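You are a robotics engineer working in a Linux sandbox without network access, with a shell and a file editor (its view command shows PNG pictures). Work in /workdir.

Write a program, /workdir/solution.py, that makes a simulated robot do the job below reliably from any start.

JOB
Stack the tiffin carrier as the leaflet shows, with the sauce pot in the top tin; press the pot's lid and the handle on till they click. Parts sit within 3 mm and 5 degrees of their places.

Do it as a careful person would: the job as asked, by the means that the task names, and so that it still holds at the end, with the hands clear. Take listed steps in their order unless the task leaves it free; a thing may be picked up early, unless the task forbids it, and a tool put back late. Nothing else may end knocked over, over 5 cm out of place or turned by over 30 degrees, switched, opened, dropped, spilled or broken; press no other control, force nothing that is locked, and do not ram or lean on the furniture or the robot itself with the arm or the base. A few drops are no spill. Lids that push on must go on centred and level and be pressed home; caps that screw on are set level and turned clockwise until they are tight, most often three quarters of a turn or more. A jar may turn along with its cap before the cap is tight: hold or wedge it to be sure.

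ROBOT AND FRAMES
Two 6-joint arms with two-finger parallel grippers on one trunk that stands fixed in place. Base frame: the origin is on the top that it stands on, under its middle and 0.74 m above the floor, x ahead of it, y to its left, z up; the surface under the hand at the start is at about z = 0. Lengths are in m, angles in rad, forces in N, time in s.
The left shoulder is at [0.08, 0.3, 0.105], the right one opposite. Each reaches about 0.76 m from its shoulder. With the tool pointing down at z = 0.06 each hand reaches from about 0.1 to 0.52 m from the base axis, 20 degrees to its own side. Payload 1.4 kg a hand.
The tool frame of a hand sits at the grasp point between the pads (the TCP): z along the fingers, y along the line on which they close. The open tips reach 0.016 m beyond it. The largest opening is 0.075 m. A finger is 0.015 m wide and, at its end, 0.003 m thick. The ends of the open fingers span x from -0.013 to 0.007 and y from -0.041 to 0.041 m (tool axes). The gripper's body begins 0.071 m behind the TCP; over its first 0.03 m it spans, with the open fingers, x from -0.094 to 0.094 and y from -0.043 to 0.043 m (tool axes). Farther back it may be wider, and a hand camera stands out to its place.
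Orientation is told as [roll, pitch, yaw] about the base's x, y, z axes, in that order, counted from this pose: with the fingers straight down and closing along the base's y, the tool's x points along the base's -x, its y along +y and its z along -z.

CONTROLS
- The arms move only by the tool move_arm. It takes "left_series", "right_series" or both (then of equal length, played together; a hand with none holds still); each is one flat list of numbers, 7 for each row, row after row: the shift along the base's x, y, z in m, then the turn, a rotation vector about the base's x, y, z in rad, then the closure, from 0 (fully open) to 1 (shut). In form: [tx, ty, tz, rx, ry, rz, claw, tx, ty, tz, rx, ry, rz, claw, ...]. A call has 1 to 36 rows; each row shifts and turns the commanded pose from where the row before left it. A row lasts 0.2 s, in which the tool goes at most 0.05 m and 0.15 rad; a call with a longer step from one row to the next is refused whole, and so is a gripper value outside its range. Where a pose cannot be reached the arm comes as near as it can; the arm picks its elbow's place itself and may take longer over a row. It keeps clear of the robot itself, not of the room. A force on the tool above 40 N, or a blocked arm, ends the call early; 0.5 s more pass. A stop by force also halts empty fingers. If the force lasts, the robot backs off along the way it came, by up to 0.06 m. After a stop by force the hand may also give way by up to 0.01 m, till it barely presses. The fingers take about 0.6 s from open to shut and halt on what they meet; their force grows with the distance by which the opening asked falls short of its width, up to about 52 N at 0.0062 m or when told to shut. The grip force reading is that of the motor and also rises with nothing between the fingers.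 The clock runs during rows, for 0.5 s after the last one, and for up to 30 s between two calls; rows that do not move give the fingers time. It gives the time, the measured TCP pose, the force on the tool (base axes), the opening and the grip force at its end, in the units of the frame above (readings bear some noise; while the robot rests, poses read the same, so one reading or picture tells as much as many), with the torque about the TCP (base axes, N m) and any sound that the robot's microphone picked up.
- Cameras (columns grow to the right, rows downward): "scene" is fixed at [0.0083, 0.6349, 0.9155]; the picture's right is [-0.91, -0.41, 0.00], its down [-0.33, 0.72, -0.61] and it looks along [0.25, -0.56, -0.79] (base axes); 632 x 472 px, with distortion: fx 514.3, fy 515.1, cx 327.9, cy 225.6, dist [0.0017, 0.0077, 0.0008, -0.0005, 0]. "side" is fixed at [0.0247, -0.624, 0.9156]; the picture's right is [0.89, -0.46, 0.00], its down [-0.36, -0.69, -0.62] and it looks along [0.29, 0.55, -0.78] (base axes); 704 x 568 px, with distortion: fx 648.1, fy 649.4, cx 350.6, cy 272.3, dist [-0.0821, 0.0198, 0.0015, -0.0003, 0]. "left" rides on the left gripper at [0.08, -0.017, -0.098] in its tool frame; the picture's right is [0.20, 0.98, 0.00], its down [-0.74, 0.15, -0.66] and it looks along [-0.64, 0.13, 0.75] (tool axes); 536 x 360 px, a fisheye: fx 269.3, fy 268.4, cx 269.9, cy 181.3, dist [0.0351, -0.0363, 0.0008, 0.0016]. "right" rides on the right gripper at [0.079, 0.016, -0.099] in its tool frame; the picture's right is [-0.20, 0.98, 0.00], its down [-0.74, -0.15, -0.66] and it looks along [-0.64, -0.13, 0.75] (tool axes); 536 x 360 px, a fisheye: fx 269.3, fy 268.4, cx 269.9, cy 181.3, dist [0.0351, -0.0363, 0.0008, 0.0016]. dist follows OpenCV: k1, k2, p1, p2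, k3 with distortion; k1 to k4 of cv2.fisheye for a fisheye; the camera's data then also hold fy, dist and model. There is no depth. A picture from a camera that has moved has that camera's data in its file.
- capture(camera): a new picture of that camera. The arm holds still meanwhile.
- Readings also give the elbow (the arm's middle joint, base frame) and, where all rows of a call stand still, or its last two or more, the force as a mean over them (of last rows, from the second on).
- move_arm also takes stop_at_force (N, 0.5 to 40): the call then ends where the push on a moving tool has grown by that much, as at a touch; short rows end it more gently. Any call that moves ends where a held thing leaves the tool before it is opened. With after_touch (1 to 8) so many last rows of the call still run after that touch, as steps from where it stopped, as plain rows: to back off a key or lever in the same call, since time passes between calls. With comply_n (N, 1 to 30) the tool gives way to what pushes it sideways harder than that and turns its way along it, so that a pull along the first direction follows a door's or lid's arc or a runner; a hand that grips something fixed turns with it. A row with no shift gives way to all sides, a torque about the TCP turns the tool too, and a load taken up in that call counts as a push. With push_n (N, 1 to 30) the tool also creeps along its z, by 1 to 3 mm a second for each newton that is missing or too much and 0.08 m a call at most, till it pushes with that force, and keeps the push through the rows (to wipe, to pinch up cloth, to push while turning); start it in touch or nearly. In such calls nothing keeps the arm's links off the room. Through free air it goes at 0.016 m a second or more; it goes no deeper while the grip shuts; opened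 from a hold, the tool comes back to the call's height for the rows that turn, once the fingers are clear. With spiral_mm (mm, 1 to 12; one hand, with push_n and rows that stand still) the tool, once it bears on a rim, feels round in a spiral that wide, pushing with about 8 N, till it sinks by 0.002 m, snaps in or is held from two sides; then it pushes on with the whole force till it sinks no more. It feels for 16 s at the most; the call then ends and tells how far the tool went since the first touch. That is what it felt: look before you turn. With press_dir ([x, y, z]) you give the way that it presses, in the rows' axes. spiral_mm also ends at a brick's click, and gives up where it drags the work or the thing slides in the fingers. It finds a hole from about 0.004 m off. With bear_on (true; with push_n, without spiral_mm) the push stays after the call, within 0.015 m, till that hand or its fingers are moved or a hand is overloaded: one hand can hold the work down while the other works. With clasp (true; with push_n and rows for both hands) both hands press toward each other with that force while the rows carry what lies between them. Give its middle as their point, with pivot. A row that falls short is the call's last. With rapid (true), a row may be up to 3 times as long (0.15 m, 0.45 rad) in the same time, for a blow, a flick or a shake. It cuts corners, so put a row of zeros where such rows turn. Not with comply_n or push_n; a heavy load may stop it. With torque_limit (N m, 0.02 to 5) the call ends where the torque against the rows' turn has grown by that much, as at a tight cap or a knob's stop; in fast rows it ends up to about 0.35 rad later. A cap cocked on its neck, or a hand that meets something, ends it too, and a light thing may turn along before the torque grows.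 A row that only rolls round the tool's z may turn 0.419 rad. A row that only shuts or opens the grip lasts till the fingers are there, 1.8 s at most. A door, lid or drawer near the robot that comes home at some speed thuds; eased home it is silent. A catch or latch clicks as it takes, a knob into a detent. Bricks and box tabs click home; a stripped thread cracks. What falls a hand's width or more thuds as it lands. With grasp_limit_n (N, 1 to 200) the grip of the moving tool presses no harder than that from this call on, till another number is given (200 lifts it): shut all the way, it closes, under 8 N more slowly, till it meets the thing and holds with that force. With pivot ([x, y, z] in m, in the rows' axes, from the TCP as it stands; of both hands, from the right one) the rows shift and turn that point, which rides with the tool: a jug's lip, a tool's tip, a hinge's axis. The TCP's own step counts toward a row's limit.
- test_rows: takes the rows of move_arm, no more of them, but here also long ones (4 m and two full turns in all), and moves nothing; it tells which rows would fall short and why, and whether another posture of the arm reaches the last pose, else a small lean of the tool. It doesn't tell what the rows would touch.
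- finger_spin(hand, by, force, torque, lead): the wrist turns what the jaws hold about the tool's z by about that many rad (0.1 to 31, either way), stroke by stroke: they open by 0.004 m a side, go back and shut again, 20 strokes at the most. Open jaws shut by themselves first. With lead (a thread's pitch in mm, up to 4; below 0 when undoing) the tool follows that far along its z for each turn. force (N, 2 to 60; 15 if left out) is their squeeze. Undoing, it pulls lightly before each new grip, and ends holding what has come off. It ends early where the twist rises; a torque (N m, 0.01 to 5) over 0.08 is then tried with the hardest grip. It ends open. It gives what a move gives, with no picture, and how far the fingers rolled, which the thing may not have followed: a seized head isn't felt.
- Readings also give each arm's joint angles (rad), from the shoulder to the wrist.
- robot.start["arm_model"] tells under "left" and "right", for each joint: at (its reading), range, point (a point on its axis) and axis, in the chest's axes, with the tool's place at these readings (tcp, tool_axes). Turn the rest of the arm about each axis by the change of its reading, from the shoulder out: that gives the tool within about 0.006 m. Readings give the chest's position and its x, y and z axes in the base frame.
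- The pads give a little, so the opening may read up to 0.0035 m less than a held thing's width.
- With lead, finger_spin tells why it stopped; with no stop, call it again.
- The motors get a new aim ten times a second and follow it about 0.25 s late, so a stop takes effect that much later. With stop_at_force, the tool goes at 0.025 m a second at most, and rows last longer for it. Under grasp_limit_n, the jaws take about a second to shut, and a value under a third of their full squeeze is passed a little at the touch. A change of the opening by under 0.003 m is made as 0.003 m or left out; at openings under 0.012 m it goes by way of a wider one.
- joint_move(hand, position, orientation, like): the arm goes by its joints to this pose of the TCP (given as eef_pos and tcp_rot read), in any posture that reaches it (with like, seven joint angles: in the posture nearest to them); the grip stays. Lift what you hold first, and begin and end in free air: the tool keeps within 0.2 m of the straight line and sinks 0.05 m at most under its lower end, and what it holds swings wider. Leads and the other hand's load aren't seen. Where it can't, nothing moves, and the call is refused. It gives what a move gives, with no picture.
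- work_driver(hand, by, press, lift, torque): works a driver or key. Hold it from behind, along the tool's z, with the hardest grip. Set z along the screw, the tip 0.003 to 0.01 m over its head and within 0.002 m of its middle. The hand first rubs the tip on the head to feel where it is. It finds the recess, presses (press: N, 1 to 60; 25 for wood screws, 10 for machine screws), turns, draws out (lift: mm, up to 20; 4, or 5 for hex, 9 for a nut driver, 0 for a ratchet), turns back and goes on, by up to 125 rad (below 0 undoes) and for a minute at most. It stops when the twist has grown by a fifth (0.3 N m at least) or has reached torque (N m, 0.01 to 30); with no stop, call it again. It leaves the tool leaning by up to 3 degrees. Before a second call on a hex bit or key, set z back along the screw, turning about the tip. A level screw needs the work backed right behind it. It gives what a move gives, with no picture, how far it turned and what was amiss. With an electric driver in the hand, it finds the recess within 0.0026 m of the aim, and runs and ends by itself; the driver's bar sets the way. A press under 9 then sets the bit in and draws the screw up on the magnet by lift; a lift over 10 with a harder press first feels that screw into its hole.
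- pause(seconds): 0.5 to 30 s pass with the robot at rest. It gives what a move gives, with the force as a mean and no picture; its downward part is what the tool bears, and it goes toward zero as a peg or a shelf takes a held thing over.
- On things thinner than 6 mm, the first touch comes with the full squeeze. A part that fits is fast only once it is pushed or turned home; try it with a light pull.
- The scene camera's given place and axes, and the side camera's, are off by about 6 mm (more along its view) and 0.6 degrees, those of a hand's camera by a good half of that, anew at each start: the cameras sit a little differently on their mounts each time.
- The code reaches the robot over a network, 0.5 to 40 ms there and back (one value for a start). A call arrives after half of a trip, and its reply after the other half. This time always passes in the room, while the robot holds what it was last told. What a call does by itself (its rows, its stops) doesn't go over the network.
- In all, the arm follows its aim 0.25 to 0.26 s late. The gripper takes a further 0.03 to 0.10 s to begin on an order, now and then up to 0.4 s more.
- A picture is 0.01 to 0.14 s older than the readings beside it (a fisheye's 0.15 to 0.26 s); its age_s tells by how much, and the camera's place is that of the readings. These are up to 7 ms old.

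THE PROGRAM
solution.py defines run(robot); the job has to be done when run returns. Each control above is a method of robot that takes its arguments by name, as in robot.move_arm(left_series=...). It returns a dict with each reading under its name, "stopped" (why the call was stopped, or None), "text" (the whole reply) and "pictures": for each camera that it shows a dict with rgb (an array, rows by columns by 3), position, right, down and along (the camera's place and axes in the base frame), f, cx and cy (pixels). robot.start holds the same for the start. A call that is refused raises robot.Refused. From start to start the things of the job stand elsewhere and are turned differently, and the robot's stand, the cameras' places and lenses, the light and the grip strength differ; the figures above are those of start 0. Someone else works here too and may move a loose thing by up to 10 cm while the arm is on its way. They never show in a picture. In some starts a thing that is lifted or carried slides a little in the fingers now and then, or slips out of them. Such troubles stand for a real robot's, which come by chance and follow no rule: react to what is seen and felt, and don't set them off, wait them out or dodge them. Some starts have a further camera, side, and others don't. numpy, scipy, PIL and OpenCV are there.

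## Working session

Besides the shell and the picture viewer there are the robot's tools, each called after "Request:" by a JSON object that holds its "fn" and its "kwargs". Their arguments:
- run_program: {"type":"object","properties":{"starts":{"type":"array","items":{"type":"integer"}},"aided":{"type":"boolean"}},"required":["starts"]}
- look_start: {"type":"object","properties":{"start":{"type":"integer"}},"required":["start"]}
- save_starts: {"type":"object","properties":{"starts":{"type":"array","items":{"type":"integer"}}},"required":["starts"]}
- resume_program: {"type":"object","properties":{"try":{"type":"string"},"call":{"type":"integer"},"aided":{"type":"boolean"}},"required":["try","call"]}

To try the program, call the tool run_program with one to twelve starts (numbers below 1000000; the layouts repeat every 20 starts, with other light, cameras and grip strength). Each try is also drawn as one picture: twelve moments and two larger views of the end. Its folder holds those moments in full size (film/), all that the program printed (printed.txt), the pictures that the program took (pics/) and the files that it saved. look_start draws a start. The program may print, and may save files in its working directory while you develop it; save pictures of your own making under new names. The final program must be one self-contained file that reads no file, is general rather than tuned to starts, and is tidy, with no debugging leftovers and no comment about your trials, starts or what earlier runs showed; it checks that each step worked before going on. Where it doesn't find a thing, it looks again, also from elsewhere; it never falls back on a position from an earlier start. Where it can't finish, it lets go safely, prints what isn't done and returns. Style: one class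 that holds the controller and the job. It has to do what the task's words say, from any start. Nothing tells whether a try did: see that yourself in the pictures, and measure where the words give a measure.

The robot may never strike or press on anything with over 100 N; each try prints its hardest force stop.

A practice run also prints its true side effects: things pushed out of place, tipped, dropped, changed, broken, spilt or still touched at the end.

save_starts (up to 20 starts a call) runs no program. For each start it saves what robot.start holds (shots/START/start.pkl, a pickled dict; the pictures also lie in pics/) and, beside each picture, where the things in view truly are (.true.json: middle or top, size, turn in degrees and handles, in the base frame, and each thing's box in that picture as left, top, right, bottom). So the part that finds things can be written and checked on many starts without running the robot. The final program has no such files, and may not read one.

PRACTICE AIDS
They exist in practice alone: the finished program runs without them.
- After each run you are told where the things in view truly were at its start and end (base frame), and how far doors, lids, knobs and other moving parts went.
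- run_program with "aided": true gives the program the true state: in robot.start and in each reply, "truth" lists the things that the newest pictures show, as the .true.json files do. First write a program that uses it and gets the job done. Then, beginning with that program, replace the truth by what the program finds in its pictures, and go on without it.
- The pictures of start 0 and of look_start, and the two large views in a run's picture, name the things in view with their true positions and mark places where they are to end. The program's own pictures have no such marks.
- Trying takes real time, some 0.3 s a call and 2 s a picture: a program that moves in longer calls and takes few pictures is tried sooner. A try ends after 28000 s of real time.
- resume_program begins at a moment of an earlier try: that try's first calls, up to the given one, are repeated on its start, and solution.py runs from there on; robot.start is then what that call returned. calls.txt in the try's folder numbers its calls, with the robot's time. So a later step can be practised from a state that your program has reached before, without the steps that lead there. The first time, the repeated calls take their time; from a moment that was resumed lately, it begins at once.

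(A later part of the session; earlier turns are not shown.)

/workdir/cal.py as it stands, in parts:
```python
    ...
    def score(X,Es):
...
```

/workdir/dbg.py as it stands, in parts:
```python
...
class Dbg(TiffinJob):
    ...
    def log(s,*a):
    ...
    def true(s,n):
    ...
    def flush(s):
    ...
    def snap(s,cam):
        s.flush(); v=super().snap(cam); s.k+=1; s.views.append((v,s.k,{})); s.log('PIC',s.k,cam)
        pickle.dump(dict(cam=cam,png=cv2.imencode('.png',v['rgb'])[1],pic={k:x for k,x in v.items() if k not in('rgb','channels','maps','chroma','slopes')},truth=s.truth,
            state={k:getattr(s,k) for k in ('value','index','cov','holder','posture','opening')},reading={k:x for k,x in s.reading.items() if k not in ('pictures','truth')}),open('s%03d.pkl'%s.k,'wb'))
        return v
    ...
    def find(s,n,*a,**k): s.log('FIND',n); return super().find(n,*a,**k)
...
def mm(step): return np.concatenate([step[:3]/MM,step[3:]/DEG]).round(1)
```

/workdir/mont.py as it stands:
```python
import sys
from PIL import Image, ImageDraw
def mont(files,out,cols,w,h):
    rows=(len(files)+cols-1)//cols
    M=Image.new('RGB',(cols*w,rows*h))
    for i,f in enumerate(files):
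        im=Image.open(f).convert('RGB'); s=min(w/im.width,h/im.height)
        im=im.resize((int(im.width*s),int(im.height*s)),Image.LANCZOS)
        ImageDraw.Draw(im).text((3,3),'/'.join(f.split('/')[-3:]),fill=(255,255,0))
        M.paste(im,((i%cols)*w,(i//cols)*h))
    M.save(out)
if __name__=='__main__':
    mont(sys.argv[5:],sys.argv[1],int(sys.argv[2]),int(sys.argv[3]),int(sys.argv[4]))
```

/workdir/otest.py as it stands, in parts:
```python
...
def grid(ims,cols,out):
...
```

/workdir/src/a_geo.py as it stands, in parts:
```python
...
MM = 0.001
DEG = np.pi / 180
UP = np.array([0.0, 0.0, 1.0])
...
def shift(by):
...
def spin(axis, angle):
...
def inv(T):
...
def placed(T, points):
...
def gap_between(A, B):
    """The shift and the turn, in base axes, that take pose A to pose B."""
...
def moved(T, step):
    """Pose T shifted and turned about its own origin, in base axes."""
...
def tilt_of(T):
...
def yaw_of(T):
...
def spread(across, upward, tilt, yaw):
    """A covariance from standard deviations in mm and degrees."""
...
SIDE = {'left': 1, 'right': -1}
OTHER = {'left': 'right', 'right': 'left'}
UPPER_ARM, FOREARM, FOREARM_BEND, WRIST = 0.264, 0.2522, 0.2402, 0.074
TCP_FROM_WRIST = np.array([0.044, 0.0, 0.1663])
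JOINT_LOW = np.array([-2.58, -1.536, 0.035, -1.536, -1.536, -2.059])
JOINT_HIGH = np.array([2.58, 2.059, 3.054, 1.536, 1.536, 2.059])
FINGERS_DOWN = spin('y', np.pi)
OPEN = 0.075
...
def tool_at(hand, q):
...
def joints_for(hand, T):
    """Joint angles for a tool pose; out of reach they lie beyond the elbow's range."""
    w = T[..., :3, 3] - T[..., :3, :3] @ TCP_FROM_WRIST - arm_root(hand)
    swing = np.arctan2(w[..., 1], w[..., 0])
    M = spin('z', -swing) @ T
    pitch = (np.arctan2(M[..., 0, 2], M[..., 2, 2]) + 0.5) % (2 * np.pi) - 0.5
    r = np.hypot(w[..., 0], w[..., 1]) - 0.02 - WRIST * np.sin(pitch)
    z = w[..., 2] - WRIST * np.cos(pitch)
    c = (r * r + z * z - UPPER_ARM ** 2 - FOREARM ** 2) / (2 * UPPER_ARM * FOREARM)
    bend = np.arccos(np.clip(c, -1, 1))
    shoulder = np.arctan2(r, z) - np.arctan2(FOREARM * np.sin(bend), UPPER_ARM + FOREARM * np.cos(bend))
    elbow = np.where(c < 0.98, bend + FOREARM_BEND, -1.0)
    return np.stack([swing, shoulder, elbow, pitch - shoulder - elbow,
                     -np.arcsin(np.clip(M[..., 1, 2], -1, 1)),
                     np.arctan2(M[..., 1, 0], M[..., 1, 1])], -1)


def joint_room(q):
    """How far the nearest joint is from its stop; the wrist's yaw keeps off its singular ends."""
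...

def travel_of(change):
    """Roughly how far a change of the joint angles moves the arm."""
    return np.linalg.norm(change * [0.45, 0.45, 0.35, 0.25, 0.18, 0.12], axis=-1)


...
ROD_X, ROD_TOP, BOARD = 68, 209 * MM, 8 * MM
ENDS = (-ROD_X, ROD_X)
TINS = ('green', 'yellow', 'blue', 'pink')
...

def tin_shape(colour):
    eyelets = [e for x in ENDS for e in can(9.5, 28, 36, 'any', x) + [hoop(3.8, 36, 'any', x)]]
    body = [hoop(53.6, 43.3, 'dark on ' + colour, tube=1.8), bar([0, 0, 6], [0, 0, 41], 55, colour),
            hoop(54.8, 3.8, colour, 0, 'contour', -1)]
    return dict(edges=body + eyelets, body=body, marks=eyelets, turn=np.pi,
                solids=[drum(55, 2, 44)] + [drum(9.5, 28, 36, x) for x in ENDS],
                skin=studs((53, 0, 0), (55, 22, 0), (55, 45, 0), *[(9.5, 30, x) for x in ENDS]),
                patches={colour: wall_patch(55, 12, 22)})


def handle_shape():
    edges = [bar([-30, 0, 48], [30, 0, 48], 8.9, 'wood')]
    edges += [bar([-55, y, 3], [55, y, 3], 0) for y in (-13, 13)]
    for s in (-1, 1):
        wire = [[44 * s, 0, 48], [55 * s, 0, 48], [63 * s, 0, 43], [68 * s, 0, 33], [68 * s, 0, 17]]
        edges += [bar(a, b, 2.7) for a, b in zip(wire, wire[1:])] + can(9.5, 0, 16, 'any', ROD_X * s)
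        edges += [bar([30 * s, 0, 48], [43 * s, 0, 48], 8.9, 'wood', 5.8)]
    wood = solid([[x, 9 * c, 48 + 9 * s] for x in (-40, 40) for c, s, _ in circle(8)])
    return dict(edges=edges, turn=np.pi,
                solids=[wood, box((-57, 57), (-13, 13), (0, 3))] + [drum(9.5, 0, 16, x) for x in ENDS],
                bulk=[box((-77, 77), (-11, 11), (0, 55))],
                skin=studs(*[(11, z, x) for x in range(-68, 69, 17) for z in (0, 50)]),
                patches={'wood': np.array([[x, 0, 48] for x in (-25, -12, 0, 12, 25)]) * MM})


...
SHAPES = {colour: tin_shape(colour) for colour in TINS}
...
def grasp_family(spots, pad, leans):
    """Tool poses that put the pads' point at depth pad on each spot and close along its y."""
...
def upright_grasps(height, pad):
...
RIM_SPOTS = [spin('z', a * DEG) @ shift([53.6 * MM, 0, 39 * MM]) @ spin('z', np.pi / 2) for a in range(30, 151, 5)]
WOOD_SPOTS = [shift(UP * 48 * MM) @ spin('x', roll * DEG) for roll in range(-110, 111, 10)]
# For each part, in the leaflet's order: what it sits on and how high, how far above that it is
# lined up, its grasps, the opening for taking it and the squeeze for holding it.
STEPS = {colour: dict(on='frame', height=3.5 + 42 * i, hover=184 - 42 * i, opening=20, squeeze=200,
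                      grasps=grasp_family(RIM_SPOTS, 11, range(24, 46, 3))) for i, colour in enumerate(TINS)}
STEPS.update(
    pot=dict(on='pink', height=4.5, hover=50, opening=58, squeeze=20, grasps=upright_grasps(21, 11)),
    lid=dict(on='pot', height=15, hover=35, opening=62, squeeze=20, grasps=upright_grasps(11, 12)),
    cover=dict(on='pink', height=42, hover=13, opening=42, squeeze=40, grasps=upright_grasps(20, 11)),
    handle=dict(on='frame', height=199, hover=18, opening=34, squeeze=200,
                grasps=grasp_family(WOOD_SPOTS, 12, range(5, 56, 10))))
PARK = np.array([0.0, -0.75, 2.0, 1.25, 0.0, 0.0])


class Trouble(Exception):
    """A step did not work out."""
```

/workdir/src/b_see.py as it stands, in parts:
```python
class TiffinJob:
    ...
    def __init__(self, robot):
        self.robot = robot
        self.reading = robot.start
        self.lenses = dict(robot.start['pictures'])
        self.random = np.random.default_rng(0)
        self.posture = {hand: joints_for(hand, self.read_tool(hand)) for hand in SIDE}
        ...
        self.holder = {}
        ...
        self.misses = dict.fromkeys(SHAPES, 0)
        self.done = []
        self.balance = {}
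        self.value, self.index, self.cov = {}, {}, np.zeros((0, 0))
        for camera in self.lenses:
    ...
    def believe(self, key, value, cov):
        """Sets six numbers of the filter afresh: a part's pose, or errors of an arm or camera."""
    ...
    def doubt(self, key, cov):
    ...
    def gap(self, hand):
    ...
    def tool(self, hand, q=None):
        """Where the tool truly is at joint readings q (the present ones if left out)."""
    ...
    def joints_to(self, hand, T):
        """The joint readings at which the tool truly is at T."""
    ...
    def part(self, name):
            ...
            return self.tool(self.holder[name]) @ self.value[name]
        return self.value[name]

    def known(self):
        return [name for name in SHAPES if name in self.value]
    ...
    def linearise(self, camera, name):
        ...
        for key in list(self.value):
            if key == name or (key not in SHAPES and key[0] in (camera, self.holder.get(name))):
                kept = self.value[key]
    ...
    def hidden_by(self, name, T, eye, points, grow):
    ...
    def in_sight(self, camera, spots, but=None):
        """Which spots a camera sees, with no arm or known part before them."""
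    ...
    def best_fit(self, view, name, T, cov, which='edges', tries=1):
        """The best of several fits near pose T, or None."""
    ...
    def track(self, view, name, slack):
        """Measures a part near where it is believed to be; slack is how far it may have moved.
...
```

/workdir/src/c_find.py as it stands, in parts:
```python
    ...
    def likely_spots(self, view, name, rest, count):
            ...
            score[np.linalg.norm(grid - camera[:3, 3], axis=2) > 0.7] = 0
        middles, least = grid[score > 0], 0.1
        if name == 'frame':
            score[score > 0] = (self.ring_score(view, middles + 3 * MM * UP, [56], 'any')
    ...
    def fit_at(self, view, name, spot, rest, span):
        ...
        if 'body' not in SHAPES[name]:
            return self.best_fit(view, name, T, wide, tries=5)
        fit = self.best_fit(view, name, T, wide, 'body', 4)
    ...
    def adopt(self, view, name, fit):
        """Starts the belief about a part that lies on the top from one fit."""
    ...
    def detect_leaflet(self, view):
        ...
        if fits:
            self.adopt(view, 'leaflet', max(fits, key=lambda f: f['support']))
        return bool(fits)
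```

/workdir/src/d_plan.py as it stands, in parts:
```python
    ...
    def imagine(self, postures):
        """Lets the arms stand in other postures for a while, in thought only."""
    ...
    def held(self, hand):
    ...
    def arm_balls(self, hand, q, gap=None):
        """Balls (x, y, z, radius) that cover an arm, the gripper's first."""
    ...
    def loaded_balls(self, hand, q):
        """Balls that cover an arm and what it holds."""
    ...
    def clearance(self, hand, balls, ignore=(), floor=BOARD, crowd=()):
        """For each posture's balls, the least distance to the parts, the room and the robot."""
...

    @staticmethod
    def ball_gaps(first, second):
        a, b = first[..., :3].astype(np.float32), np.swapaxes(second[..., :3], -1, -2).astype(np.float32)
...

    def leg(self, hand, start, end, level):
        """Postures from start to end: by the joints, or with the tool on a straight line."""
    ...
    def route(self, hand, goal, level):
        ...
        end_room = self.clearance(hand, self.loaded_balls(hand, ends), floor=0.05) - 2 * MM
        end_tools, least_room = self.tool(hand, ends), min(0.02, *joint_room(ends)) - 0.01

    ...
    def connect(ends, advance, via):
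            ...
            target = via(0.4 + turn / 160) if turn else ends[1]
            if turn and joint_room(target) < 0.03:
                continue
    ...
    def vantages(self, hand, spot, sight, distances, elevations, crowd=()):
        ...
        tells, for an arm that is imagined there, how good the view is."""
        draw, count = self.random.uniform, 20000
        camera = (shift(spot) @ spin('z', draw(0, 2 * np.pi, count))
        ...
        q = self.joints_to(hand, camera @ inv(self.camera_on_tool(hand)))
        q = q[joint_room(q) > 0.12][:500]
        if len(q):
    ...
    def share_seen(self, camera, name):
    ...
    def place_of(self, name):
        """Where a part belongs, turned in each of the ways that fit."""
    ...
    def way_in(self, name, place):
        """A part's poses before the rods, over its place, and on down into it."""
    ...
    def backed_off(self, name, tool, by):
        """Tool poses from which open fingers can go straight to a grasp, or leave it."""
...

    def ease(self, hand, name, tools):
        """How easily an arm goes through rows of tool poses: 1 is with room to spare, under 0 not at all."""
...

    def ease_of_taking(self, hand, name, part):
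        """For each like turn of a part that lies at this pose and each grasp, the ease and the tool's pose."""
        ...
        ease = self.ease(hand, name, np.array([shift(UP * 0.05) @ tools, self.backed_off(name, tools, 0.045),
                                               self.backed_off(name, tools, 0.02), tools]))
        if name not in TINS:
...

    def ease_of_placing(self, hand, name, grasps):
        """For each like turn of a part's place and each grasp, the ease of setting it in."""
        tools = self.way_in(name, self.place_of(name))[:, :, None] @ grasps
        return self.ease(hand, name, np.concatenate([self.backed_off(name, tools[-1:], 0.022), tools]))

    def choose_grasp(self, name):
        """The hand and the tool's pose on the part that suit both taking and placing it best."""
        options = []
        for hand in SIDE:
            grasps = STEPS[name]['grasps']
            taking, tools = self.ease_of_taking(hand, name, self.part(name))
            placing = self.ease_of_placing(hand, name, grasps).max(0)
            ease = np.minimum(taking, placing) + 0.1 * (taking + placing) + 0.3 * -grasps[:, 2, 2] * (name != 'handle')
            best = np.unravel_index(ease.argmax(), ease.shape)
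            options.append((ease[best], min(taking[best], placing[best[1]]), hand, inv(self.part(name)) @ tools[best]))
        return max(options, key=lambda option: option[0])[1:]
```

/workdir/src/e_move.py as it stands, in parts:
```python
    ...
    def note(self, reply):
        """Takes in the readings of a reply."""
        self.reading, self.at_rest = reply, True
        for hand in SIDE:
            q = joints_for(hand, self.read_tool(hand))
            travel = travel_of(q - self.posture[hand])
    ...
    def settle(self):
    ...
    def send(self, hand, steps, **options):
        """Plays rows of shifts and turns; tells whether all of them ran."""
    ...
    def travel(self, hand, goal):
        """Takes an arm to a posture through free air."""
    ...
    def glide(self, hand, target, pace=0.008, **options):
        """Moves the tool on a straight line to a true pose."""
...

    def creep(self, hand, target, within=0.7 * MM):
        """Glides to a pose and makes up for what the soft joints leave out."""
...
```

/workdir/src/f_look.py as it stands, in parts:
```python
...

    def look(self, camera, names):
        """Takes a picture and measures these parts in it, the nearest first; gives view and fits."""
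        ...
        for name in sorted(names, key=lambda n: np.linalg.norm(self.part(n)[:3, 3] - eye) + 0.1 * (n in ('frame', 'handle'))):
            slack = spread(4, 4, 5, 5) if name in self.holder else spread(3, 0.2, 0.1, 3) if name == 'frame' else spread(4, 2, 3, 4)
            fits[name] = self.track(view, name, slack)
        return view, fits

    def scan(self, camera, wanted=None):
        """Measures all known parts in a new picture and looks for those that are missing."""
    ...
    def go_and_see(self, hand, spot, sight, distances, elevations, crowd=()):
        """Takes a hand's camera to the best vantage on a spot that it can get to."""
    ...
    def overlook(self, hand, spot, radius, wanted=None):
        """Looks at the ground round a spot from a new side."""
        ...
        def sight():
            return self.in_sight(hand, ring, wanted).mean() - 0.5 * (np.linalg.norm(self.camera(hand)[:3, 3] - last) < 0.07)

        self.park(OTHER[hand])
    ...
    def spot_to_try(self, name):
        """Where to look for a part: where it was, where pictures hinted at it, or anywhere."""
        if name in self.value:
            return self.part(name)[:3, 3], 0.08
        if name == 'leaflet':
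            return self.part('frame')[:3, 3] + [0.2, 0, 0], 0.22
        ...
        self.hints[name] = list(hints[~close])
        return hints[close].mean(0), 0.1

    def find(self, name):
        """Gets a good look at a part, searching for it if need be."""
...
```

```bash
cd /workdir && python3 - <<'E'
def sub(f,a,b,n=1):
    s=open(f).read(); assert s.count(a)>=1,(f,a); s=s.replace(a,b) if n==0 else s.replace(a,b,n); open(f,'w').write(s)
def between(f,a,b,new):
    s=open(f).read(); i=s.index(a); j=s.index(b,i) if b else len(s); open(f,'w').write(s[:i]+new+s[j:])
g='src/a_geo.py'
sub(g,"JOINT_LOW = np.array([-2.58, -1.536, 0.035,","JOINT_LOW = np.array([-2.58, -1.536, 0.44,")
sub(g,"FINGERS_DOWN = spin","STIFFNESS = np.array([62, 70, 62, 8.5, 8.5, 8.5])\nFINGERS_DOWN = spin")
sub(g,"    elbow = np.where(c < 0.98, bend + FOREARM_BEND, -1.0)\n","    elbow = bend + FOREARM_BEND\n")
sub(g,"def travel_of(change):",'''def lead_for(hand, q, wrench):
    """By how much the soft joints' aims must lead for the tool to bear this force and torque."""
    q = q[..., None, :]
    return -(gap_between(tool_at(hand, q), tool_at(hand, q + 1e-5 * np.eye(6))) / 1e-5) @ wrench / STIFFNESS


def travel_of(change):''')
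sub(g,"return dict(edges=body + eyelets, body=body, marks=eyelets, turn=np.pi,","return dict(edges=body + eyelets, body=body, marks=eyelets, turn=np.pi, guides=guides(28),")
sub(g,"    return dict(edges=edges, turn=np.pi,\n                solids=[wood","    return dict(edges=edges, turn=np.pi, guides=guides(0),\n                solids=[wood")
sub(g,"def tin_shape(colour):",'''def guides(height):
    """The mouths of the two holes that take the rods."""
    return np.array([[x, 0, height] for x in ENDS]) * MM


def tin_shape(colour):''')
between(g,"# For each part, in the leaflet's order","PARK =",'''# For each part, in the leaflet's order: what it sits on and how high, how far above that it is
# brought in and lined up, its width between the fingers, the squeeze (N) and its grasps.
STEPS = {colour: dict(on='frame', height=4 + 42 * i, hover=184 - 42 * i, entry=184 - 42 * i, width=4, squeeze=200,
                      grasps=grasp_family(RIM_SPOTS, 11, range(24, 46, 3))) for i, colour in enumerate(TINS)}
STEPS.update(
    pot=dict(on='pink', height=4.5, hover=50, entry=16, width=42, squeeze=20, grasps=upright_grasps(21, 11)),
    lid=dict(on='pot', height=15, hover=35, entry=16, width=48, squeeze=25, grasps=upright_grasps(11, 12), click=4),
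    cover=dict(on='pink', height=42, hover=13, entry=9, width=23, squeeze=40, grasps=upright_grasps(20, 11)),
    handle=dict(on='frame', height=199, hover=18, entry=15, width=18, squeeze=200, click=4,
                grasps=grasp_family(WOOD_SPOTS, 12, range(5, 56, 10))))
TAKING_ROOM, LEAVING_ROOM = 16, 9
HARDEST_PRESS = 33
''')
b='src/b_see.py'
sub(b,"        return self.value[name]\n\n    def known","        return self.value['frame'] @ self.value[name] if name in self.done else self.value[name]\n\n    def known")
sub(b,"            if key == name or (key not in SHAPES and key[0] in (camera, self.holder.get(name))):",
      "            if key in (name, name in self.done and 'frame') or key[0] in (camera, self.holder.get(name)):")
sub(b,"        self.done = []\n","        self.done = []\n        self.clicks = 0\n")
c='src/c_find.py'
sub(c,"        middles, least = grid[score > 0], 0.1\n","""        if 'leaflet' in self.value:
            score[score > 0] *= ~self.hidden_by('leaflet', self.part('leaflet'), camera[:3, 3], grid[score > 0] + 0.02 * UP, 0)
        middles, least = grid[score > 0], 0.1
""")
sub(c,"return self.best_fit(view, name, T, wide, tries=5)","return self.best_fit(view, name, T, wide, tries=8)")
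sub(c,"            self.adopt(view, 'leaflet', max(fits, key=lambda f: f['support']))\n","            self.adopt(view, 'leaflet', max(fits, key=lambda f: f['support']))\n            self.hints = {name: [] for name in SHAPES}\n")
d='src/d_plan.py'
between(d,"    @staticmethod\n    def ball_gaps","    def leg(",'''    def ball_gaps(self, first, second):
        """For each set of balls in first, its least distance to the second balls."""
        if len(first) > 40:
            second = np.broadcast_to(second, (len(first),) + second.shape[-2:])
            return np.concatenate([self.ball_gaps(first[i:i + 40], second[i:i + 40]) for i in range(0, len(first), 40)])
        first, second = first.astype(np.float32), np.swapaxes(second, -1, -2).astype(np.float32)
        a, b = first[..., :3], second[..., :3, :]
        squares = np.square(a).sum(-1, keepdims=True) + np.square(b).sum(-2, keepdims=True) - 2 * a @ b
        return (np.sqrt(np.abs(squares)) - first[..., 3:] - second[..., 3:, :]).min((-1, -2))

''')
sub(d,"min(0.02, *joint_room(ends)) - 0.01","min(0.11, *joint_room(ends)) - 0.02")
sub(d,"if turn and joint_room(target) < 0.03:","if turn and joint_room(target) < 0.1:")
sub(d,"q = q[joint_room(q) > 0.12][:500]","q = q[joint_room(q) > 0.12][:1500 if len(crowd) else 500]")
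sub(d,"draw, count = self.random.uniform, 20000","draw, count = self.random.uniform, 30000")
between(d,"    def ease(self","    def ease_of_taking",'''    def ease(self, hand, name, tools, finger_room):
        """How easily an arm goes through rows of tool poses: 1 is with room to spare, under 0 not at all."""
        q = self.joints_to(hand, tools)
        ease = np.minimum(joint_room(q).min(0) / 0.15, 1.0)
        able = ease > 0
        if able.any():
            with self.imagine({OTHER[hand]: PARK}):
                balls = self.arm_balls(hand, q[:, able].reshape(-1, 6), (STEPS[name]['width'] + finger_room) * MM)
                room = self.clearance(hand, balls, ignore=(name,)).reshape(len(q), -1).min(0)
            ease[able] = np.minimum(ease[able], (room + 2 * MM) / 0.014)
        return ease - 0.03 * np.abs(q[-1, ..., 3:]).sum(-1)

''')
sub(d,"self.backed_off(name, tools, 0.02), tools]))","self.backed_off(name, tools, 0.02), tools]), TAKING_ROOM)")
between(d,"    def ease_of_placing",None,'''    def ease_of_placing(self, hand, name, grasps):
        """For each like turn of a part's place and each grasp, the ease of setting it in."""
        tools = self.way_in(name, self.place_of(name))[:, :, None] @ grasps
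        ease = self.ease(hand, name, np.concatenate([self.backed_off(name, tools[-1:], 0.022), tools]), LEAVING_ROOM)
        if 'click' in STEPS[name]:
            q = self.joints_to(hand, tools[-1])
            pressing = q + lead_for(hand, q, HARDEST_PRESS * np.eye(6)[2])
            ease = np.minimum(ease, 0.4 + joint_room(pressing) / 0.2)
        return ease

    def choose_grasp(self, name, part):
        """The ease, the hand and the tool's pose on the part that suit both taking it from this
        pose and placing it; where nothing suits both, those that suit taking it."""
        options = []
        for hand in SIDE:
            grasps = STEPS[name]['grasps']
            taking, tools = self.ease_of_taking(hand, name, part)
            placing = self.ease_of_placing(hand, name, grasps).max(0)
            both = np.minimum(taking, placing)
            merit = both + 0.1 * (taking + placing) - 0.3 * grasps[:, 2, 2] * (name != 'handle')
            merit = np.where(both > 0, merit, taking - tools[..., 2, 2] - 10)
            best = np.unravel_index(merit.argmax(), merit.shape)
            options.append((merit[best], taking[best], both[best], hand, inv(part) @ tools[best]))
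        return max(options, key=lambda option: option[0])[1:]
''')
e='src/e_move.py'
sub(e,"        self.reading, self.at_rest = reply, True\n","        self.reading, self.at_rest = reply, True\n        self.clicks += 'click' in reply['text']\n")
between(e,"    def creep(",None,'''    def wrench(self, hand):
        force = self.reading.get(hand + '_mean force', self.reading[hand + '_force'])
        return np.concatenate([force, self.reading[hand + '_torque']])

    def creep(self, hand, target, within, firmness=8):
        """Glides to a pose and makes up for what the soft joints leave out. Gives False if
        something holds the tool back with more than firmness."""
        free = self.wrench(hand)
        for _ in range(5):
            miss = gap_between(self.tool(hand), target)
            if np.linalg.norm(miss[:3]) < within and np.linalg.norm(miss[3:]) < within / 0.07:
                break
            self.glide(hand, target, stop_at_force=2 * firmness)
            self.check_hold(hand)
            if np.linalg.norm((self.wrench(hand) - free)[:3]) > firmness:
                return False
        return True

    def press(self, hand, spot):
        """Pushes straight down through a spot, harder step by step, till something clicks.
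        The joints' aims are led so that no force goes sideways. Tells whether it clicked."""
        start = aim = self.posture[hand]
        free, clicks = self.wrench(hand), self.clicks
        push = np.concatenate([UP, np.cross(spot - self.tool(hand)[:3, 3], UP)])
        felt = np.zeros(6)
        for force in np.linspace(0, HARDEST_PRESS, 8)[1:]:
            last, aim = aim, aim + lead_for(hand, self.posture[hand], force * push - felt)
            self.follow(hand, [self.leg(hand, last, aim, False)], 0.006)
            felt = self.wrench(hand) - free
            felt = force * push + (felt - force * push) * (0.7 if force > 8 else 0)
            if self.clicks > clicks or travel_of(self.posture[hand] - start) > 0.04:
                break
        self.follow(hand, [self.leg(hand, aim, start, False)], 0.012)
        return self.clicks > clicks

    def set_fingers(self, hand, opening, **options):
        self.opening[hand] = opening
        self.send(hand, np.zeros((3, 6)), **options)
        self.settle()

    def park(self, hand):
        if not self.held(hand):
            self.travel(hand, PARK)
''')
f='src/f_look.py'
between(f,"            slack = spread(4, 4, 5, 5)","        return view, fits","""            fits[name] = self.track(view, name, self.slack(name))
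""")
sub(f,"    def look(self, camera, names):",'''    def slack(self, name):
        """How far a part may have moved unnoticed."""
        if name in self.holder:
            return spread(4, 4, 5, 5)
        if name in self.done:
            return spread(1.5, 1, 1.5, 2)
        return spread(3, 0.2, 0.1, 3) if name == 'frame' else spread(4, 2, 3, 4)

    def look(self, camera, names):''')
sub(f,"""            return self.in_sight(hand, ring, wanted).mean() - 0.5 * (np.linalg.norm(self.camera(hand)[:3, 3] - last) < 0.07)
""","""            eye = self.camera(hand)[:3, 3]
            return (self.in_sight(hand, ring, wanted).mean() - 0.5 * (np.linalg.norm(eye - last) < 0.07)
                    - 0.7 * np.linalg.norm(eye - spot))
""")
sub(f,"            return self.part(name)[:3, 3], 0.08\n","            return self.part(name)[:3, 3], radius\n")
sub(f,"        if name in self.value:\n            return self.part(name)","        radius = 0.04 if name in ('pot', 'lid') else 0.08\n        if name in self.value:\n            return self.part(name)")
sub(f,"return hints[close].mean(0), 0.1","return hints[close].mean(0), radius + 0.01")
between(f,"    def find(self",None,'''    def find(self, name, attempts=16):
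        """Gets a good look at a part, searching for it if need be."""
        for attempt in range(attempts):
            if attempt % 4 == 2 or not (attempt or self.hints[name] or name in self.value):
                self.scan_from_afar()
                if name == 'leaflet' and name in self.value:
                    return
            spot, radius = self.spot_to_try(name)
            hand = 'left' if spot[1] > 0.15 * (attempt > 0) * (-1) ** attempt else 'right'
            with contextlib.suppress(Trouble):
                if self.overlook(OTHER[hand] if self.held(hand) else hand, spot, radius, name).get(name):
                    return
        raise Trouble(f'the {name} part is not to be found')

    def scan_from_afar(self):
        for hand in SIDE:
            with contextlib.suppress(Trouble):
                self.park(hand)
        for camera in self.lenses:
            if camera not in SIDE:
                self.scan(camera)

    def survey(self):
        """Draws the arms back and looks for all the parts."""
        for hand in SIDE:
            self.follow(hand, [self.leg(hand, self.posture[hand], PARK, False)], 0.025)
        self.scan_from_afar()
        for hand in SIDE:
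            for x, y in ((0.42, 0.33), (0.34, 0.08)):
                with contextlib.suppress(Trouble):
                    self.overlook(hand, np.array([x, y * SIDE[hand], 0]), 0.15)
        for name in ('frame', 'leaflet', *STEPS):
            if name not in self.value:
                with contextlib.suppress(Trouble):
                    self.find(name, 4 if name in STEPS else 12)
''')
open('src/g_job.py','w').write('''
    # ------------------------------------------------------------ taking and letting go

    def grips(self, hand, name):
        width = STEPS[name]['width'] * MM
        return max(width - 7 * MM, 1.2 * MM) < self.gap(hand) < width + 6 * MM

    def loosen(self, name, cov):
        """From now on a part is believed to ride with nothing."""
        T = self.part(name)
        self.holder.pop(name, None)
        if name in self.done:
            self.done.remove(name)
        self.believe(name, T, cov)

    def check_hold(self, hand):
        """Makes sure that a hand still holds its part."""
        name = self.held(hand)
        if name and not self.grips(hand, name):
            self.loosen(name, spread(25, 5, 6, 25))
            T = self.value[name]
            self.value[name] = shift([*T[:2, 3], BOARD]) @ spin('z', yaw_of(T))
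            raise Trouble(f'the {name} part slipped out of the fingers')

    def see_in_hand(self, hand):
        """Measures how the part sits between the fingers."""
        name = self.held(hand)
        view, fits = self.look(hand, [name])
        if not fits[name] and not self.track(view, name, spread(8, 8, 14, 14)):
            raise Trouble(f'the {name} part is not seen in the hand')

    def take(self, name):
        """Picks a part up, looking at it on the way; gives the hand that holds it."""
        ease, _, hand, grasp = self.choose_grasp(name, self.part(name))
        if ease < -0.2:
            raise Trouble(f'no hand gets at the {name} part')
        planned, step = self.part(name), STEPS[name]
        self.park(OTHER[hand])
        self.set_fingers(hand, (step['width'] + TAKING_ROOM) * MM)
        self.travel(hand, self.joints_to(hand, self.backed_off(name, planned @ grasp, 0.045)))
        for by, within in ((0.045, 4 * MM), (0.022, 1.5 * MM)):
            self.creep(hand, self.backed_off(name, self.part(name) @ grasp, by), within)
            fit = self.look(hand, [name])[1][name]
            if not fit or np.linalg.norm((self.part(name) - planned)[:3, 3]) > 0.03:
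                raise Trouble(f'the {name} part is not where it was')
        self.creep(hand, self.backed_off(name, self.part(name) @ grasp, 0.022), 1.5 * MM)
        if self.creep(hand, self.part(name) @ grasp, 1.2 * MM):
            self.set_fingers(hand, 0, grasp_limit_n=step['squeeze'])
        if not self.grips(hand, name):
            self.withdraw(hand, name)
            raise Trouble(f'the fingers missed the {name} part')
        self.believe(name, inv(self.tool(hand)) @ self.part(name), spread(2, 2, 3, 3))
        self.holder[name] = hand
        self.glide(hand, shift(UP * 0.055) @ self.tool(hand))
        self.check_hold(hand)
        self.see_in_hand(hand)
        return hand

    def withdraw(self, hand, name):
        """Opens the fingers a little and draws them off a part."""
        self.set_fingers(hand, (STEPS[name]['width'] + LEAVING_ROOM) * MM)
        self.creep(hand, self.backed_off(name, self.tool(hand), 0.024), 4 * MM)

    def release(self, hand):
        name = self.held(hand)
        self.loosen(name, spread(2, 2, 3, 3))
        self.withdraw(hand, name)

    # ------------------------------------------------------------ stacking

    def off_place(self, name, height=0.0):
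        """How far a part is from a height over its place: across, upward, and in tilt."""
        T, points = self.part(name), SHAPES[name].get('guides', np.zeros((1, 3)))
        misses = placed(T, points) - placed(shift(UP * height) @ self.place_of(name), points)
        return np.linalg.norm(misses[..., :2], axis=-1).max(-1).min(), misses[0, :, 2].mean(), tilt_of(T)

    def post_observer(self, hand, name, turn):
        """Sets the free hand's camera where it sees a part go in; gives the cameras to use."""
        observer, way = OTHER[hand], self.way_in(name, self.place_of(name)[turn])
        q = self.joints_to(hand, way @ inv(self.value[name]))

        def sight():
            with self.imagine({hand: q[1]}):
                above = self.share_seen(observer, name) + 0.6 * self.share_seen(observer, STEPS[name]['on'])
            with self.imagine({hand: q[-1]}):
                return above + 0.5 * self.share_seen(observer, name)

        try:
            self.go_and_see(observer, way[2, :3, 3] + 0.02 * UP, sight, (0.17, 0.3), (10, 65),
                            list(self.loaded_balls(hand, q[[0, 1, 3, 5]])))
        except Trouble:
            self.park(observer)
            return [hand]
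        return [observer, hand]

    def watch(self, name, cameras):
        """Measures a part and the stack with these cameras; both have to be seen."""
        stack = ['frame', *self.done[-2:]]
        fits = [self.look(camera, [name] + stack)[1] for camera in cameras]
        if not any(fit[other] for fit in fits for other in stack):
            raise Trouble('the stack is not where it was')
        if not any(fit[name] for fit in fits):
            raise Trouble(f'the {name} part is not seen at the stack')

    def hold_over(self, name, turn, height, within):
        """Brings the held part to a height over its place; False if something is in the way."""
        target = shift(UP * height) @ self.place_of(name)[turn]
        return self.creep(self.holder[name], target @ inv(self.value[name]), within)

    def line_up(self, name, turn, height, cameras, within):
        for attempt in range(8):
            if not self.hold_over(name, turn, height, 0.7 * within):
                raise Trouble(f'the {name} part meets something over the stack')
            self.watch(name, cameras)
            across, upward, tilt = self.off_place(name, height)
            if across < within * (1 + 0.1 * attempt) and abs(upward) < 3 * MM and tilt < 1.5 * DEG:
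                return
        raise Trouble(f'the {name} part does not line up')

    def lower(self, name, turn, cameras):
        """Lets a lined-up part down into its place, stage by stage."""
        step = STEPS[name]
        heights = [step['entry'] - 14, *range(step['entry'] - 45, 20, -45), 10] if name in TINS else []
        for height in heights:
            free = self.hold_over(name, turn, height * MM, 2.5 * MM)
            self.doubt('frame', spread(0.5, 0, 0, 0.3))
            self.watch(name, cameras)
            across, upward, tilt = self.off_place(name, height * MM)
            if across > 4 * MM or tilt > 4 * DEG or (upward > 4 * MM and not free):
                raise Trouble(f'the {name} tin sticks on the rods')
        rest = step.get('click', 0) * MM
        self.hold_over(name, turn, rest, 1.5 * MM)
        self.glide(self.holder[name], shift(-4 * MM * UP) @ self.tool(self.holder[name]), stop_at_force=8)
        self.doubt('frame', spread(0.5, 0, 0, 0.3))
        self.watch(name, cameras)
        across, upward, tilt = self.off_place(name, rest)
        if across > 3 * MM or upward > 3 * MM or tilt > 4 * DEG:
            raise Trouble(f'the {name} part does not go down into its place')

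    def put(self, hand, name):
        """Carries the held part to the stack and sets it into its place."""
        step = STEPS[name]
        ease = self.ease_of_placing(hand, name, inv(self.value[name])[None])[:, 0]
        turn = ease.argmax()
        cameras = self.post_observer(hand, name, turn)
        gate = self.way_in(name, self.place_of(name)[turn])[0] @ inv(self.value[name])
        self.travel(hand, self.joints_to(hand, gate))
        self.watch(name, cameras)
        self.creep(hand, self.way_in(name, self.place_of(name)[turn])[0] @ inv(self.value[name]), 2.5 * MM)
        if step['entry'] < step['hover']:
            self.line_up(name, turn, step['hover'] * MM, cameras, 2.5 * MM)
        self.line_up(name, turn, step['entry'] * MM, cameras, 1.1 * MM)
        self.lower(name, turn, cameras)
        if 'click' in step:
            self.press(hand, self.part(name)[:3, 3])
            self.doubt('frame', spread(2, 0, 0, 1))
            self.doubt(name, spread(2, 3, 3, 3))
            self.watch(name, cameras)
        self.release(hand)
        self.watch(name, cameras)

    def count_in(self, name):
        """From now on a part that sits in its place rides with the frame."""
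        T, places = self.part(name), self.place_of(name)
        place = places[np.linalg.norm(gap_between(T, places), axis=1).argmin()]
        self.believe(name, inv(self.part('frame')) @ moved(place, 0.5 * gap_between(place, T) * [1, 1, 1, 0, 0, 0]),
                     spread(0.8, 0.8, 0.7, 0.7))
        self.done.append(name)
''')
E
cat > x1.py <<'E'
class X(Dbg):
    def off_place(s,n,h=0.):
        r=super().off_place(n,h); s.log('  off %s h%.0f: %.1f %.1f t%.1f'%(n,h/MM,r[0]/MM,r[1]/MM,r[2]/DEG),[s.force(x) for x in s.holder.values()],s.true(n),s.true('frame')[:2]); return r
    def choose_grasp(s,n,p):
        r=super().choose_grasp(n,p); s.log('GRASP',n,r[2],'take %.2f both %.2f'%r[:2],'lean %.0f'%(np.arccos(-r[3][2,2])/DEG)); return r
    def set_fingers(s,h,o,**k):
        super().set_fingers(h,o,**k)
        if o==0: s.log('  gap %.4f force %.0f'%(s.gap(h),s.reading[h+'_finger_force']),s.force(h))
    def creep(s,h,t,w,**k):
        n=s.robot.n; r=super().creep(h,t,w,**k); s.log('  creep',r,s.robot.n-n,mm(gap_between(s.tool(h),t)),s.force(h)); return r
    def follow(s,h,l,p,**k):
        r=super().follow(h,l,p,**k)
        if getattr(s,'pressing',0): s.log('  push',s.wrench(h).round(1),(s.tool(h)[:3,3]/MM).round(1),l[0][-1].round(2),s.clicks)
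        return r
    def press(s,h,p):
        s.pressing=1; r=super().press(h,p); s.pressing=0; s.log('PRESS',r); return r
def run(robot):
    J=X(robot)
    try:
        J.survey()
        for name in STEPS:
            J.find(name); hand=J.take(name); J.put(hand,name); J.off_place(name); J.count_in(name); J.log('DONE',name)
        for h in SIDE: J.park(h)
    finally:
        J.flush()
E
sed -i "s/for k in ('value','index','cov','holder','posture','opening')}/for k in ('value','index','cov','holder','posture','opening','done')},call=s.robot.n/" dbg.py; ./build.sh dbg.py x1.py && python3 -c "import solution"
```

```text
(no output)
```

Request:
{"fn": "run_program", "kwargs": {"starts": [0,159], "aided": true}}

```text
start 0: the program crashed; ended at 405 s after 266 calls; force stops 0; side effects: none; picture: runs/013_start0/film.png
truly, at the start (base frame, m): green tiffin tin middle [0.45, -0.392, 0.031], turned 4.0 degrees; yellow tiffin tin middle [0.196, 0.04, 0.031], turned 124.0 degrees; blue tiffin tin middle [0.214, -0.206, 0.031], turned 107.0 degrees; pink tiffin tin middle [0.494, 0.386, 0.03], turned -26.0 degrees; white sauce pot middle [0.314, 0.426, 0.02], turned 136.0 degrees; cream tiffin cover middle [0.42, 0.165, 0.022], turned -90.0 degrees; red pot lid middle [0.405, -0.259, 0.016], turned 136.0 degrees; tiffin handle middle [0.403, -0.16, 0.037], turned 0.0 degrees; tiffin frame middle [0.355, 0.0, 0.113], turned -90.0 degrees; grey drying board middle [0.335, 0.0, 0.004], turned -90.0 degrees; tiffin carrier leaflet middle [0.587, 0.0, 0.133], turned -90.0 degrees; label feeder middle [0.271, -0.65, 0.038], turned -90.0 degrees; delivery label middle [0.245, -0.65, 0.075], turned -90.0 degrees
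truly, at the end (base frame, m): green tiffin tin middle [0.356, 0.001, 0.035], turned 90.0 degrees; yellow tiffin tin middle [0.356, 0.001, 0.076], turned 90.0 degrees; blue tiffin tin middle [0.214, -0.206, 0.031], turned 108.0 degrees; pink tiffin tin middle [0.494, 0.386, 0.03], turned -26.0 degrees; white sauce pot middle [0.314, 0.427, 0.02], turned 136.0 degrees; cream tiffin cover middle [0.42, 0.165, 0.022], turned -90.0 degrees; red pot lid middle [0.405, -0.259, 0.016], turned 136.0 degrees; tiffin handle middle [0.403, -0.16, 0.037], turned 0.0 degrees; grey drying board middle [0.335, 0.0, 0.004], turned -90.0 degrees; tiffin frame middle [0.355, 0.0, 0.113], turned -90.0 degrees; tiffin carrier leaflet middle [0.587, 0.0, 0.133], turned -90.0 degrees
Traceback (most recent call last):
  File "solution.py", line 1687, in run
    J.find(name); hand=J.take(name); J.put(hand,name); J.off_place(name); J.count_in(name); J.log('DONE',name)
                       ~~~~~~^^^^^^
  File "solution.py", line 1492, in take
    raise Trouble(f'the fingers missed the {name} part')
<run_path>.Trouble: the fingers missed the blue part

start 159: the program crashed; ended at 174 s after 87 calls; force stops 0; side effects: tiffin green is still touched; picture: runs/013_start159/film.png
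truly, at the start (base frame, m): green tiffin tin middle [0.507, -0.254, 0.031], turned -4.0 degrees; yellow tiffin tin middle [0.219, 0.296, 0.029], turned 157.0 degrees; blue tiffin tin middle [0.212, -0.039, 0.028], turned 94.0 degrees; pink tiffin tin middle [0.478, 0.494, 0.031], turned 142.0 degrees; white sauce pot middle [0.331, 0.482, 0.022], turned 141.0 degrees; cream tiffin cover middle [0.47, 0.265, 0.022], turned -90.0 degrees; red pot lid middle [0.342, -0.314, 0.016], turned -3.0 degrees; tiffin handle middle [0.423, -0.088, 0.019], turned 111.0 degrees; tiffin frame middle [0.405, 0.1, 0.113], turned -90.0 degrees; grey drying board middle [0.385, 0.1, 0.004], turned -90.0 degrees; label feeder middle [0.321, -0.55, 0.038], turned -90.0 degrees; delivery label middle [0.295, -0.55, 0.075], turned -90.0 degrees; tiffin carrier leaflet middle [0.637, 0.1, 0.133], turned -90.0 degrees; prawn dumpling pack middle [0.125, -0.565, 0.02], turned -87.0 degrees; idler roller middle [0.395, 0.392, -0.315], turned 0.0 degrees; drive roller middle [0.465, 0.381, -0.315], turned 0.0 degrees
truly, at the end (base frame, m): green tiffin tin middle [0.357, 0.099, 0.216], turned 90.0 degrees; yellow tiffin tin middle [0.219, 0.296, 0.029], turned 157.0 degrees; blue tiffin tin middle [0.212, -0.039, 0.028], turned 94.0 degrees; pink tiffin tin middle [0.478, 0.494, 0.031], turned 141.0 degrees; white sauce pot middle [0.331, 0.482, 0.022], turned 141.0 degrees; cream tiffin cover middle [0.47, 0.265, 0.022], turned -90.0 degrees; red pot lid middle [0.342, -0.314, 0.016], turned -3.0 degrees; tiffin handle middle [0.423, -0.088, 0.019], turned 111.0 degrees; tiffin frame middle [0.405, 0.1, 0.113], turned -90.0 degrees; grey drying board middle [0.385, 0.1, 0.004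], turned -90.0 degrees; tiffin carrier leaflet middle [0.637, 0.1, 0.133], turned -90.0 degrees
truly, parts that move: brown carton left top flap turns from 90 (shut) to 0 (open) degrees: 0 at the start, 0 to 0 on the way, 0 at the end; brown carton left wall turns from 90 (shut) to 0 (open) degrees: 2 at the start, 2 to 2 on the way, 2 at the end
Traceback (most recent call last):
  File "solution.py", line 1687, in run
    J.find(name); hand=J.take(name); J.put(hand,name); J.off_place(name); J.count_in(name); J.log('DONE',name)
                                     ~~~~~^^^^^^^^^^^
  File "solution.py", line 1589, in put
    self.watch(name, cameras)
    ~~~~~~~~~~^^^^^^^^^^^^^^^
  File "solution.py", line 1542, in watch
    raise Trouble('the stack is not where it was')
<run_path>.Trouble: the stack is not where it was
```

```bash
cd /workdir && sed -n '/GRASP green/,$p' runs/013_start0/log.txt | grep -v -e route -e PIC -e ' sup ' | cut -c1-190 | sed 's/  */ /g' | tail -50; echo; tail -32 runs/013_start159/log.txt | cut -c1-150| sed 's/  */ /g'
```

```text
[80|121] off green h184: 1.8 -1.9 t0.4 [array([ 0.4, 0.5, -2.3])] ([0.357, 0.001, 0.217], 91.0, 0, [0.194, 0.24]) ([0.355, 0.0, 0.113], -90.0)
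[90|130] creep True 10 [0.6 0.4 0.3 0.1 0. 0.1] [-0.3 0.4 -2.1]
[92|132] off green h184: 1.3 -1.2 t0.3 [array([-0.3, 0.4, -2.1])] ([0.356, 0.0, 0.218], 90.0, 0, [0.195, 0.241]) ([0.355, 0.0, 0.113], -90.0)
[105|143] creep True 13 [ 0.3 -0.5 -1.5 -0.1 0.1 -0.1] [ 0.3 0. -2.6]
[107|145] off green h184: 1.0 0.7 t0.1 [array([ 0.3, 0. , -2.6])] ([0.355, 0.001, 0.22], 90.0, 0, [0.197, 0.243]) ([0.355, 0.0, 0.113], -90.0)
[111|150] creep True 4 [-0. 0.1 1.1 -0.1 0. 0.1] [ 0. 0.1 -2.3]
[113|152] off green h170: 0.7 -1.6 t0.2 [array([ 0. , 0.1, -2.3])] ([0.355, 0.001, 0.204], 90.0, 0, [0.181, 0.227]) ([0.355, 0.0, 0.113], -90.0)
[118|158] creep True 5 [ 0.6 0.4 0.2 -0.2 0.1 0.1] [ 0.6 0.4 -2.1]
[120|160] off green h139: 1.2 -0.4 t0.2 [array([ 0.6, 0.4, -2.1])] ([0.354, 0.0, 0.174], 90.0, 0, [0.151, 0.197]) ([0.355, 0.0, 0.113], -90.0)
[122|164] creep True 2 [ 0.7 1.1 0.4 -0. 0. 0.4] [ 0.7 1.2 -3.4]
[124|166] off green h94: 1.3 -0.9 t0.2 [array([ 0.7, 1.2, -3.4])] ([0.355, 0.0, 0.128], 90.0, 0, [0.105, 0.151]) ([0.355, 0.0, 0.113], -90.0)
[129|175] creep True 5 [ 0.5 1.1 -0.6 -0.2 0.2 0. ] [-0.8 -0.4 -3. ]
[131|177] off green h49: 1.4 1.3 t0.3 [array([-0.8, -0.4, -3. ])] ([0.355, 0.0, 0.085], 90.0, 1, [0.061, 0.108]) ([0.355, 0.0, 0.113], -90.0)
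[133|183] creep True 2 [ 0.3 0.1 -2. -0.1 0.1 0. ] [-1. -0.7 -2.7]
[135|185] off green h10: 0.5 1.8 t0.1 [array([-1. , -0.7, -2.7])] ([0.356, 0.0, 0.046], 90.0, 0, [0.023, 0.069]) ([0.355, 0.0, 0.113], -90.0)
[137|189] creep True 2 [ 0.3 -0.4 -0.1 -0.1 0.4 0. ] [ 0.6 -0.4 -0.7]
[141|195] off green h0: 0.8 0.2 t0.5 [array([-0.2, -0.1, 1.1])] ([0.355, 0.001, 0.035], 90.0, 1, [0.012, 0.059]) ([0.355, 0.0, 0.113], -90.0)
[147|200] creep True 4 [-1.6 -1. -1.7 -0.3 0.4 -0. ] [-0.5 0.2 0.2]
[149|202] off green h0: 0.8 -0.5 t0.4 [] ([0.356, 0.001, 0.035], 90.0, 0, [0.012, 0.057]) ([0.355, 0.0, 0.113], -90.0)
[149|202] DONE green
[149|202] FIND yellow
[156|215] GRASP yellow right take 0.98 both 0.98 lean 33
[162|223] creep True 0 [-0. 0.1 -1.5 -0.3 0. 0.8] [-0.2 0. -0.4]
[168|227] creep True 5 [-0.2 0.5 0.2 0.5 -0.2 -0.2] [-0.4 0.1 -0.2]
[169|227] creep True 0 [-0.3 0.6 0.4 0.5 -0.2 -0.3] [-0.4 0.1 -0.2]
[177|232] creep True 8 [ 0.3 -0.9 0.2 -0.1 -0.1 0. ] [ 0.2 -0.2 0.4]
[179|235] gap 0.0026 force 52 [0.7 0. 1.5]
[190|263] creep True 2 [-1.5 -0.3 1.4 0.4 -0.3 0.5] [ 0. 0.1 -3.3]
[201|275] creep True 11 [-0.1 -0. -0.7 -0.1 0. -0.1] [ 0.8 0.2 -1.5]
[203|278] off yellow h142: 0.6 -0.6 t0.4 [array([ 0.8, 0.2, -1.5])] ([0.355, 0.001, 0.219], 90.0, 0, [0.196, 0.241]) ([0.355, 0.0, 0.113], -90.0)
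[205|281] creep True 2 [-0.2 1.4 -1.1 0.3 -0.1 0.1] [ 0.8 -0.1 -2.6]
[207|283] off yellow h128: 1.6 0.7 t0.3 [array([ 0.8, -0.1, -2.6])] ([0.356, -0.001, 0.206], 90.0, 1, [0.183, 0.23]) ([0.355, 0.0, 0.113], -90.0)
[209|287] creep True 2 [ 0.5 1.4 1.2 0.2 0. -0.1] [ 0.7 0.3 -2.3]
[211|290] off yellow h97: 1.6 -1.6 t0.1 [array([ 0.7, 0.3, -2.3])] ([0.355, -0.001, 0.173], 90.0, 0, [0.15, 0.196]) ([0.355, 0.0, 0.113], -90.0)
[213|295] creep True 2 [ 1. 0.4 -0.2 -0.1 0.4 0.2] [ 0.4 0.1 -2. ]
[215|298] off yellow h52: 1.3 0.7 t0.2 [array([ 0.4, 0.1, -2. ])] ([0.354, 0.0, 0.129], 90.0, 1, [0.106, 0.152]) ([0.355, 0.0, 0.113], -90.0)
[220|306] creep True 5 [0.1 0.4 0.9 0.2 0.1 0.1] [-0.1 -1.1 -3.3]
[222|308] off yellow h10: 1.1 -1.1 t0.2 [array([-0.1, -1.1, -3.3])] ([0.355, 0.001, 0.086], 90.0, 0, [0.063, 0.109]) ([0.355, 0.0, 0.113], -90.0)
[227|314] creep True 5 [-0.1 -0.1 0.3 0.1 0. -0.2] [ 0.5 -0.4 -2.9]
[231|320] off yellow h0: 1.1 -0.9 t0.1 [array([-0.3, -0.1, 0.7])] ([0.356, 0.001, 0.076], 90.0, 0, [0.053, 0.099]) ([0.355, 0.0, 0.113], -90.0)
[235|324] creep True 2 [-1.1 -0.8 1.2 -0.2 0.3 0. ] [ 0.5 0. -0.3]
[237|326] off yellow h0: 0.7 -1.6 t0.5 [] ([0.356, 0.001, 0.076], 90.0, 0, [0.053, 0.098]) ([0.355, 0.0, 0.113], -90.0)
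[237|326] DONE yellow
[237|326] FIND blue
[244|336] GRASP blue right take 0.92 both 0.62 lean 42
[249|342] creep True 0 [-0.2 -0.8 -0.5 0.3 -0.1 -0.2] [-0.3 1. 0.4]
[254|345] creep True 4 [-0.1 0.4 0.7 0. -0.1 -0.1] [-0.3 0.6 0.6]
[255|346] creep True 0 [-0. 0. 0.8 -0. -0.2 -0.1] [-0.3 0.6 0.6]
[261|360] creep False 6 [-1.4 -0.7 -5.7 -1.3 -0.7 1. ] [ 0.9 -4. 10. ]
[266|368] creep False 3 [-0.8 -0.7 19.1 1.3 1. -1.6] [-0.4 -0.1 -0.3]

[44|69] PIC 12 right
[44|69] lid sup 0.95 sh 1.00 sur 1 e[-16.1 -1.5 -1.4] t1/0
[44|69] green sup 0.88 sh 0.79 sur 7 e[-19.8 1.2 0.4] y1.0 t0/0
[44|70] handle sup 0.59 sh 0.64 sur 9 e[-17.1 3.7 -2.7] y2.4 t95/95
[44|70] route right 2 0.0s
[48|75] PIC 13 scene
[49|76] PIC 14 side
[49|76] route right 1 0.0s
[52|79] PIC 15 right
[52|79] lid sup 0.84 sh 1.00 sur 7 e[-20. 0.1 -0.8] t2/0
[52|79] green sup 0.80 sh 0.80 sur 6 e[-20.3 -0.8 0.1] y0.3 t0/0
[52|79] handle sup 0.70 sh 0.33 sur 5 e[-13.2 -0.8 -2.6] y1.2 t95/95
[52|80] FIND green
[52|80] route right 1 0.0s
[56|84] PIC 16 right
[56|84] green sup 0.77 sh 0.77 sur 8 e[-18.7 -2.9 -0.4] y0.0 t0/0
[56|84] GRASP green right take 0.92 both 0.92 lean 45
[58|86] route right 1 0.0s
[60|89] creep True 0 [ 1.2 0.4 -1.9 0.2 0.1 -0.4] [ 0. -0.1 0.5]
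[61|90] PIC 17 right
[61|90] green sup 0.85 sh 0.66 sur 4 e[-19. -1.3 -0.4] y0.2 t0/0
[66|93] creep True 5 [ 0.1 0.2 -0.6 -0.3 0.1 0.1] [0.2 0.2 0.9]
[67|94] PIC 18 right
[67|94] green sup 0.72 sh 0.69 sur 2 e[-18.6 -1.2 -0.4] y0.1 t0/0
[67|94] creep True 0 [ 0.3 -0.1 -0.4 -0.3 0.1 -0. ] [0.2 0.2 0.9]
[77|100] creep True 10 [ 0.9 -0. 0.2 -0.1 -0.1 0. ] [-0.3 -0.7 -0.5]
[79|103] gap 0.0040 force 52 [ 0.9 -0.2 0. ]
[83|109] PIC 19 right
[83|109] green sup 0.72 sh 0.55 sur 7 e[-18.8 -2.2 1.6] y1.2 t1/1
[83|110] route right 2 0.1s
[87|126] PIC 20 right
[87|127] green sup 0.73 sh 0.55 sur 3 e[-16.5 -0.8 4.4] y-0.0 t2/2
```

```bash
cd /workdir && grep -e frame -e PIC runs/013_start159/log.txt | cut -c1-100| sed 's/  */ /g' | tr '\n' ';'; ls runs/013_start0/o*.jpg | tail -2; python3 mont.py v/m.png 2 800 540 runs/013_start159/o020.jpg $(ls runs/013_start0/o*.jpg | tail -1)
```

```text
[5|8] PIC 1 scene;[6|9] PIC 2 side;[9|15] PIC 3 left;[12|20] PIC 4 left;[12|21] NEW frame sup 0.91 sh 0.71 e[ 3.6 4.3 -0.5] y0.2 t0/0;[18|27] PIC 5 right;[21|35] PIC 6 right;[27|44] PIC 7 left;[27|44] frame sup 0.84 sh 0.53 sur 6 e[-0.4 4. -0.5] y0.2 t0/0;[32|51] PIC 8 right;[35|56] PIC 9 scene;[36|56] PIC 10 side;[39|61] PIC 11 right;[44|69] PIC 12 right;[48|75] PIC 13 scene;[49|76] PIC 14 side;[52|79] PIC 15 right;[56|84] PIC 16 right;[61|90] PIC 17 right;[67|94] PIC 18 right;[83|109] PIC 19 right;[87|126] PIC 20 right;runs/013_start0/o058.jpg
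runs/013_start0/o059.jpg
```

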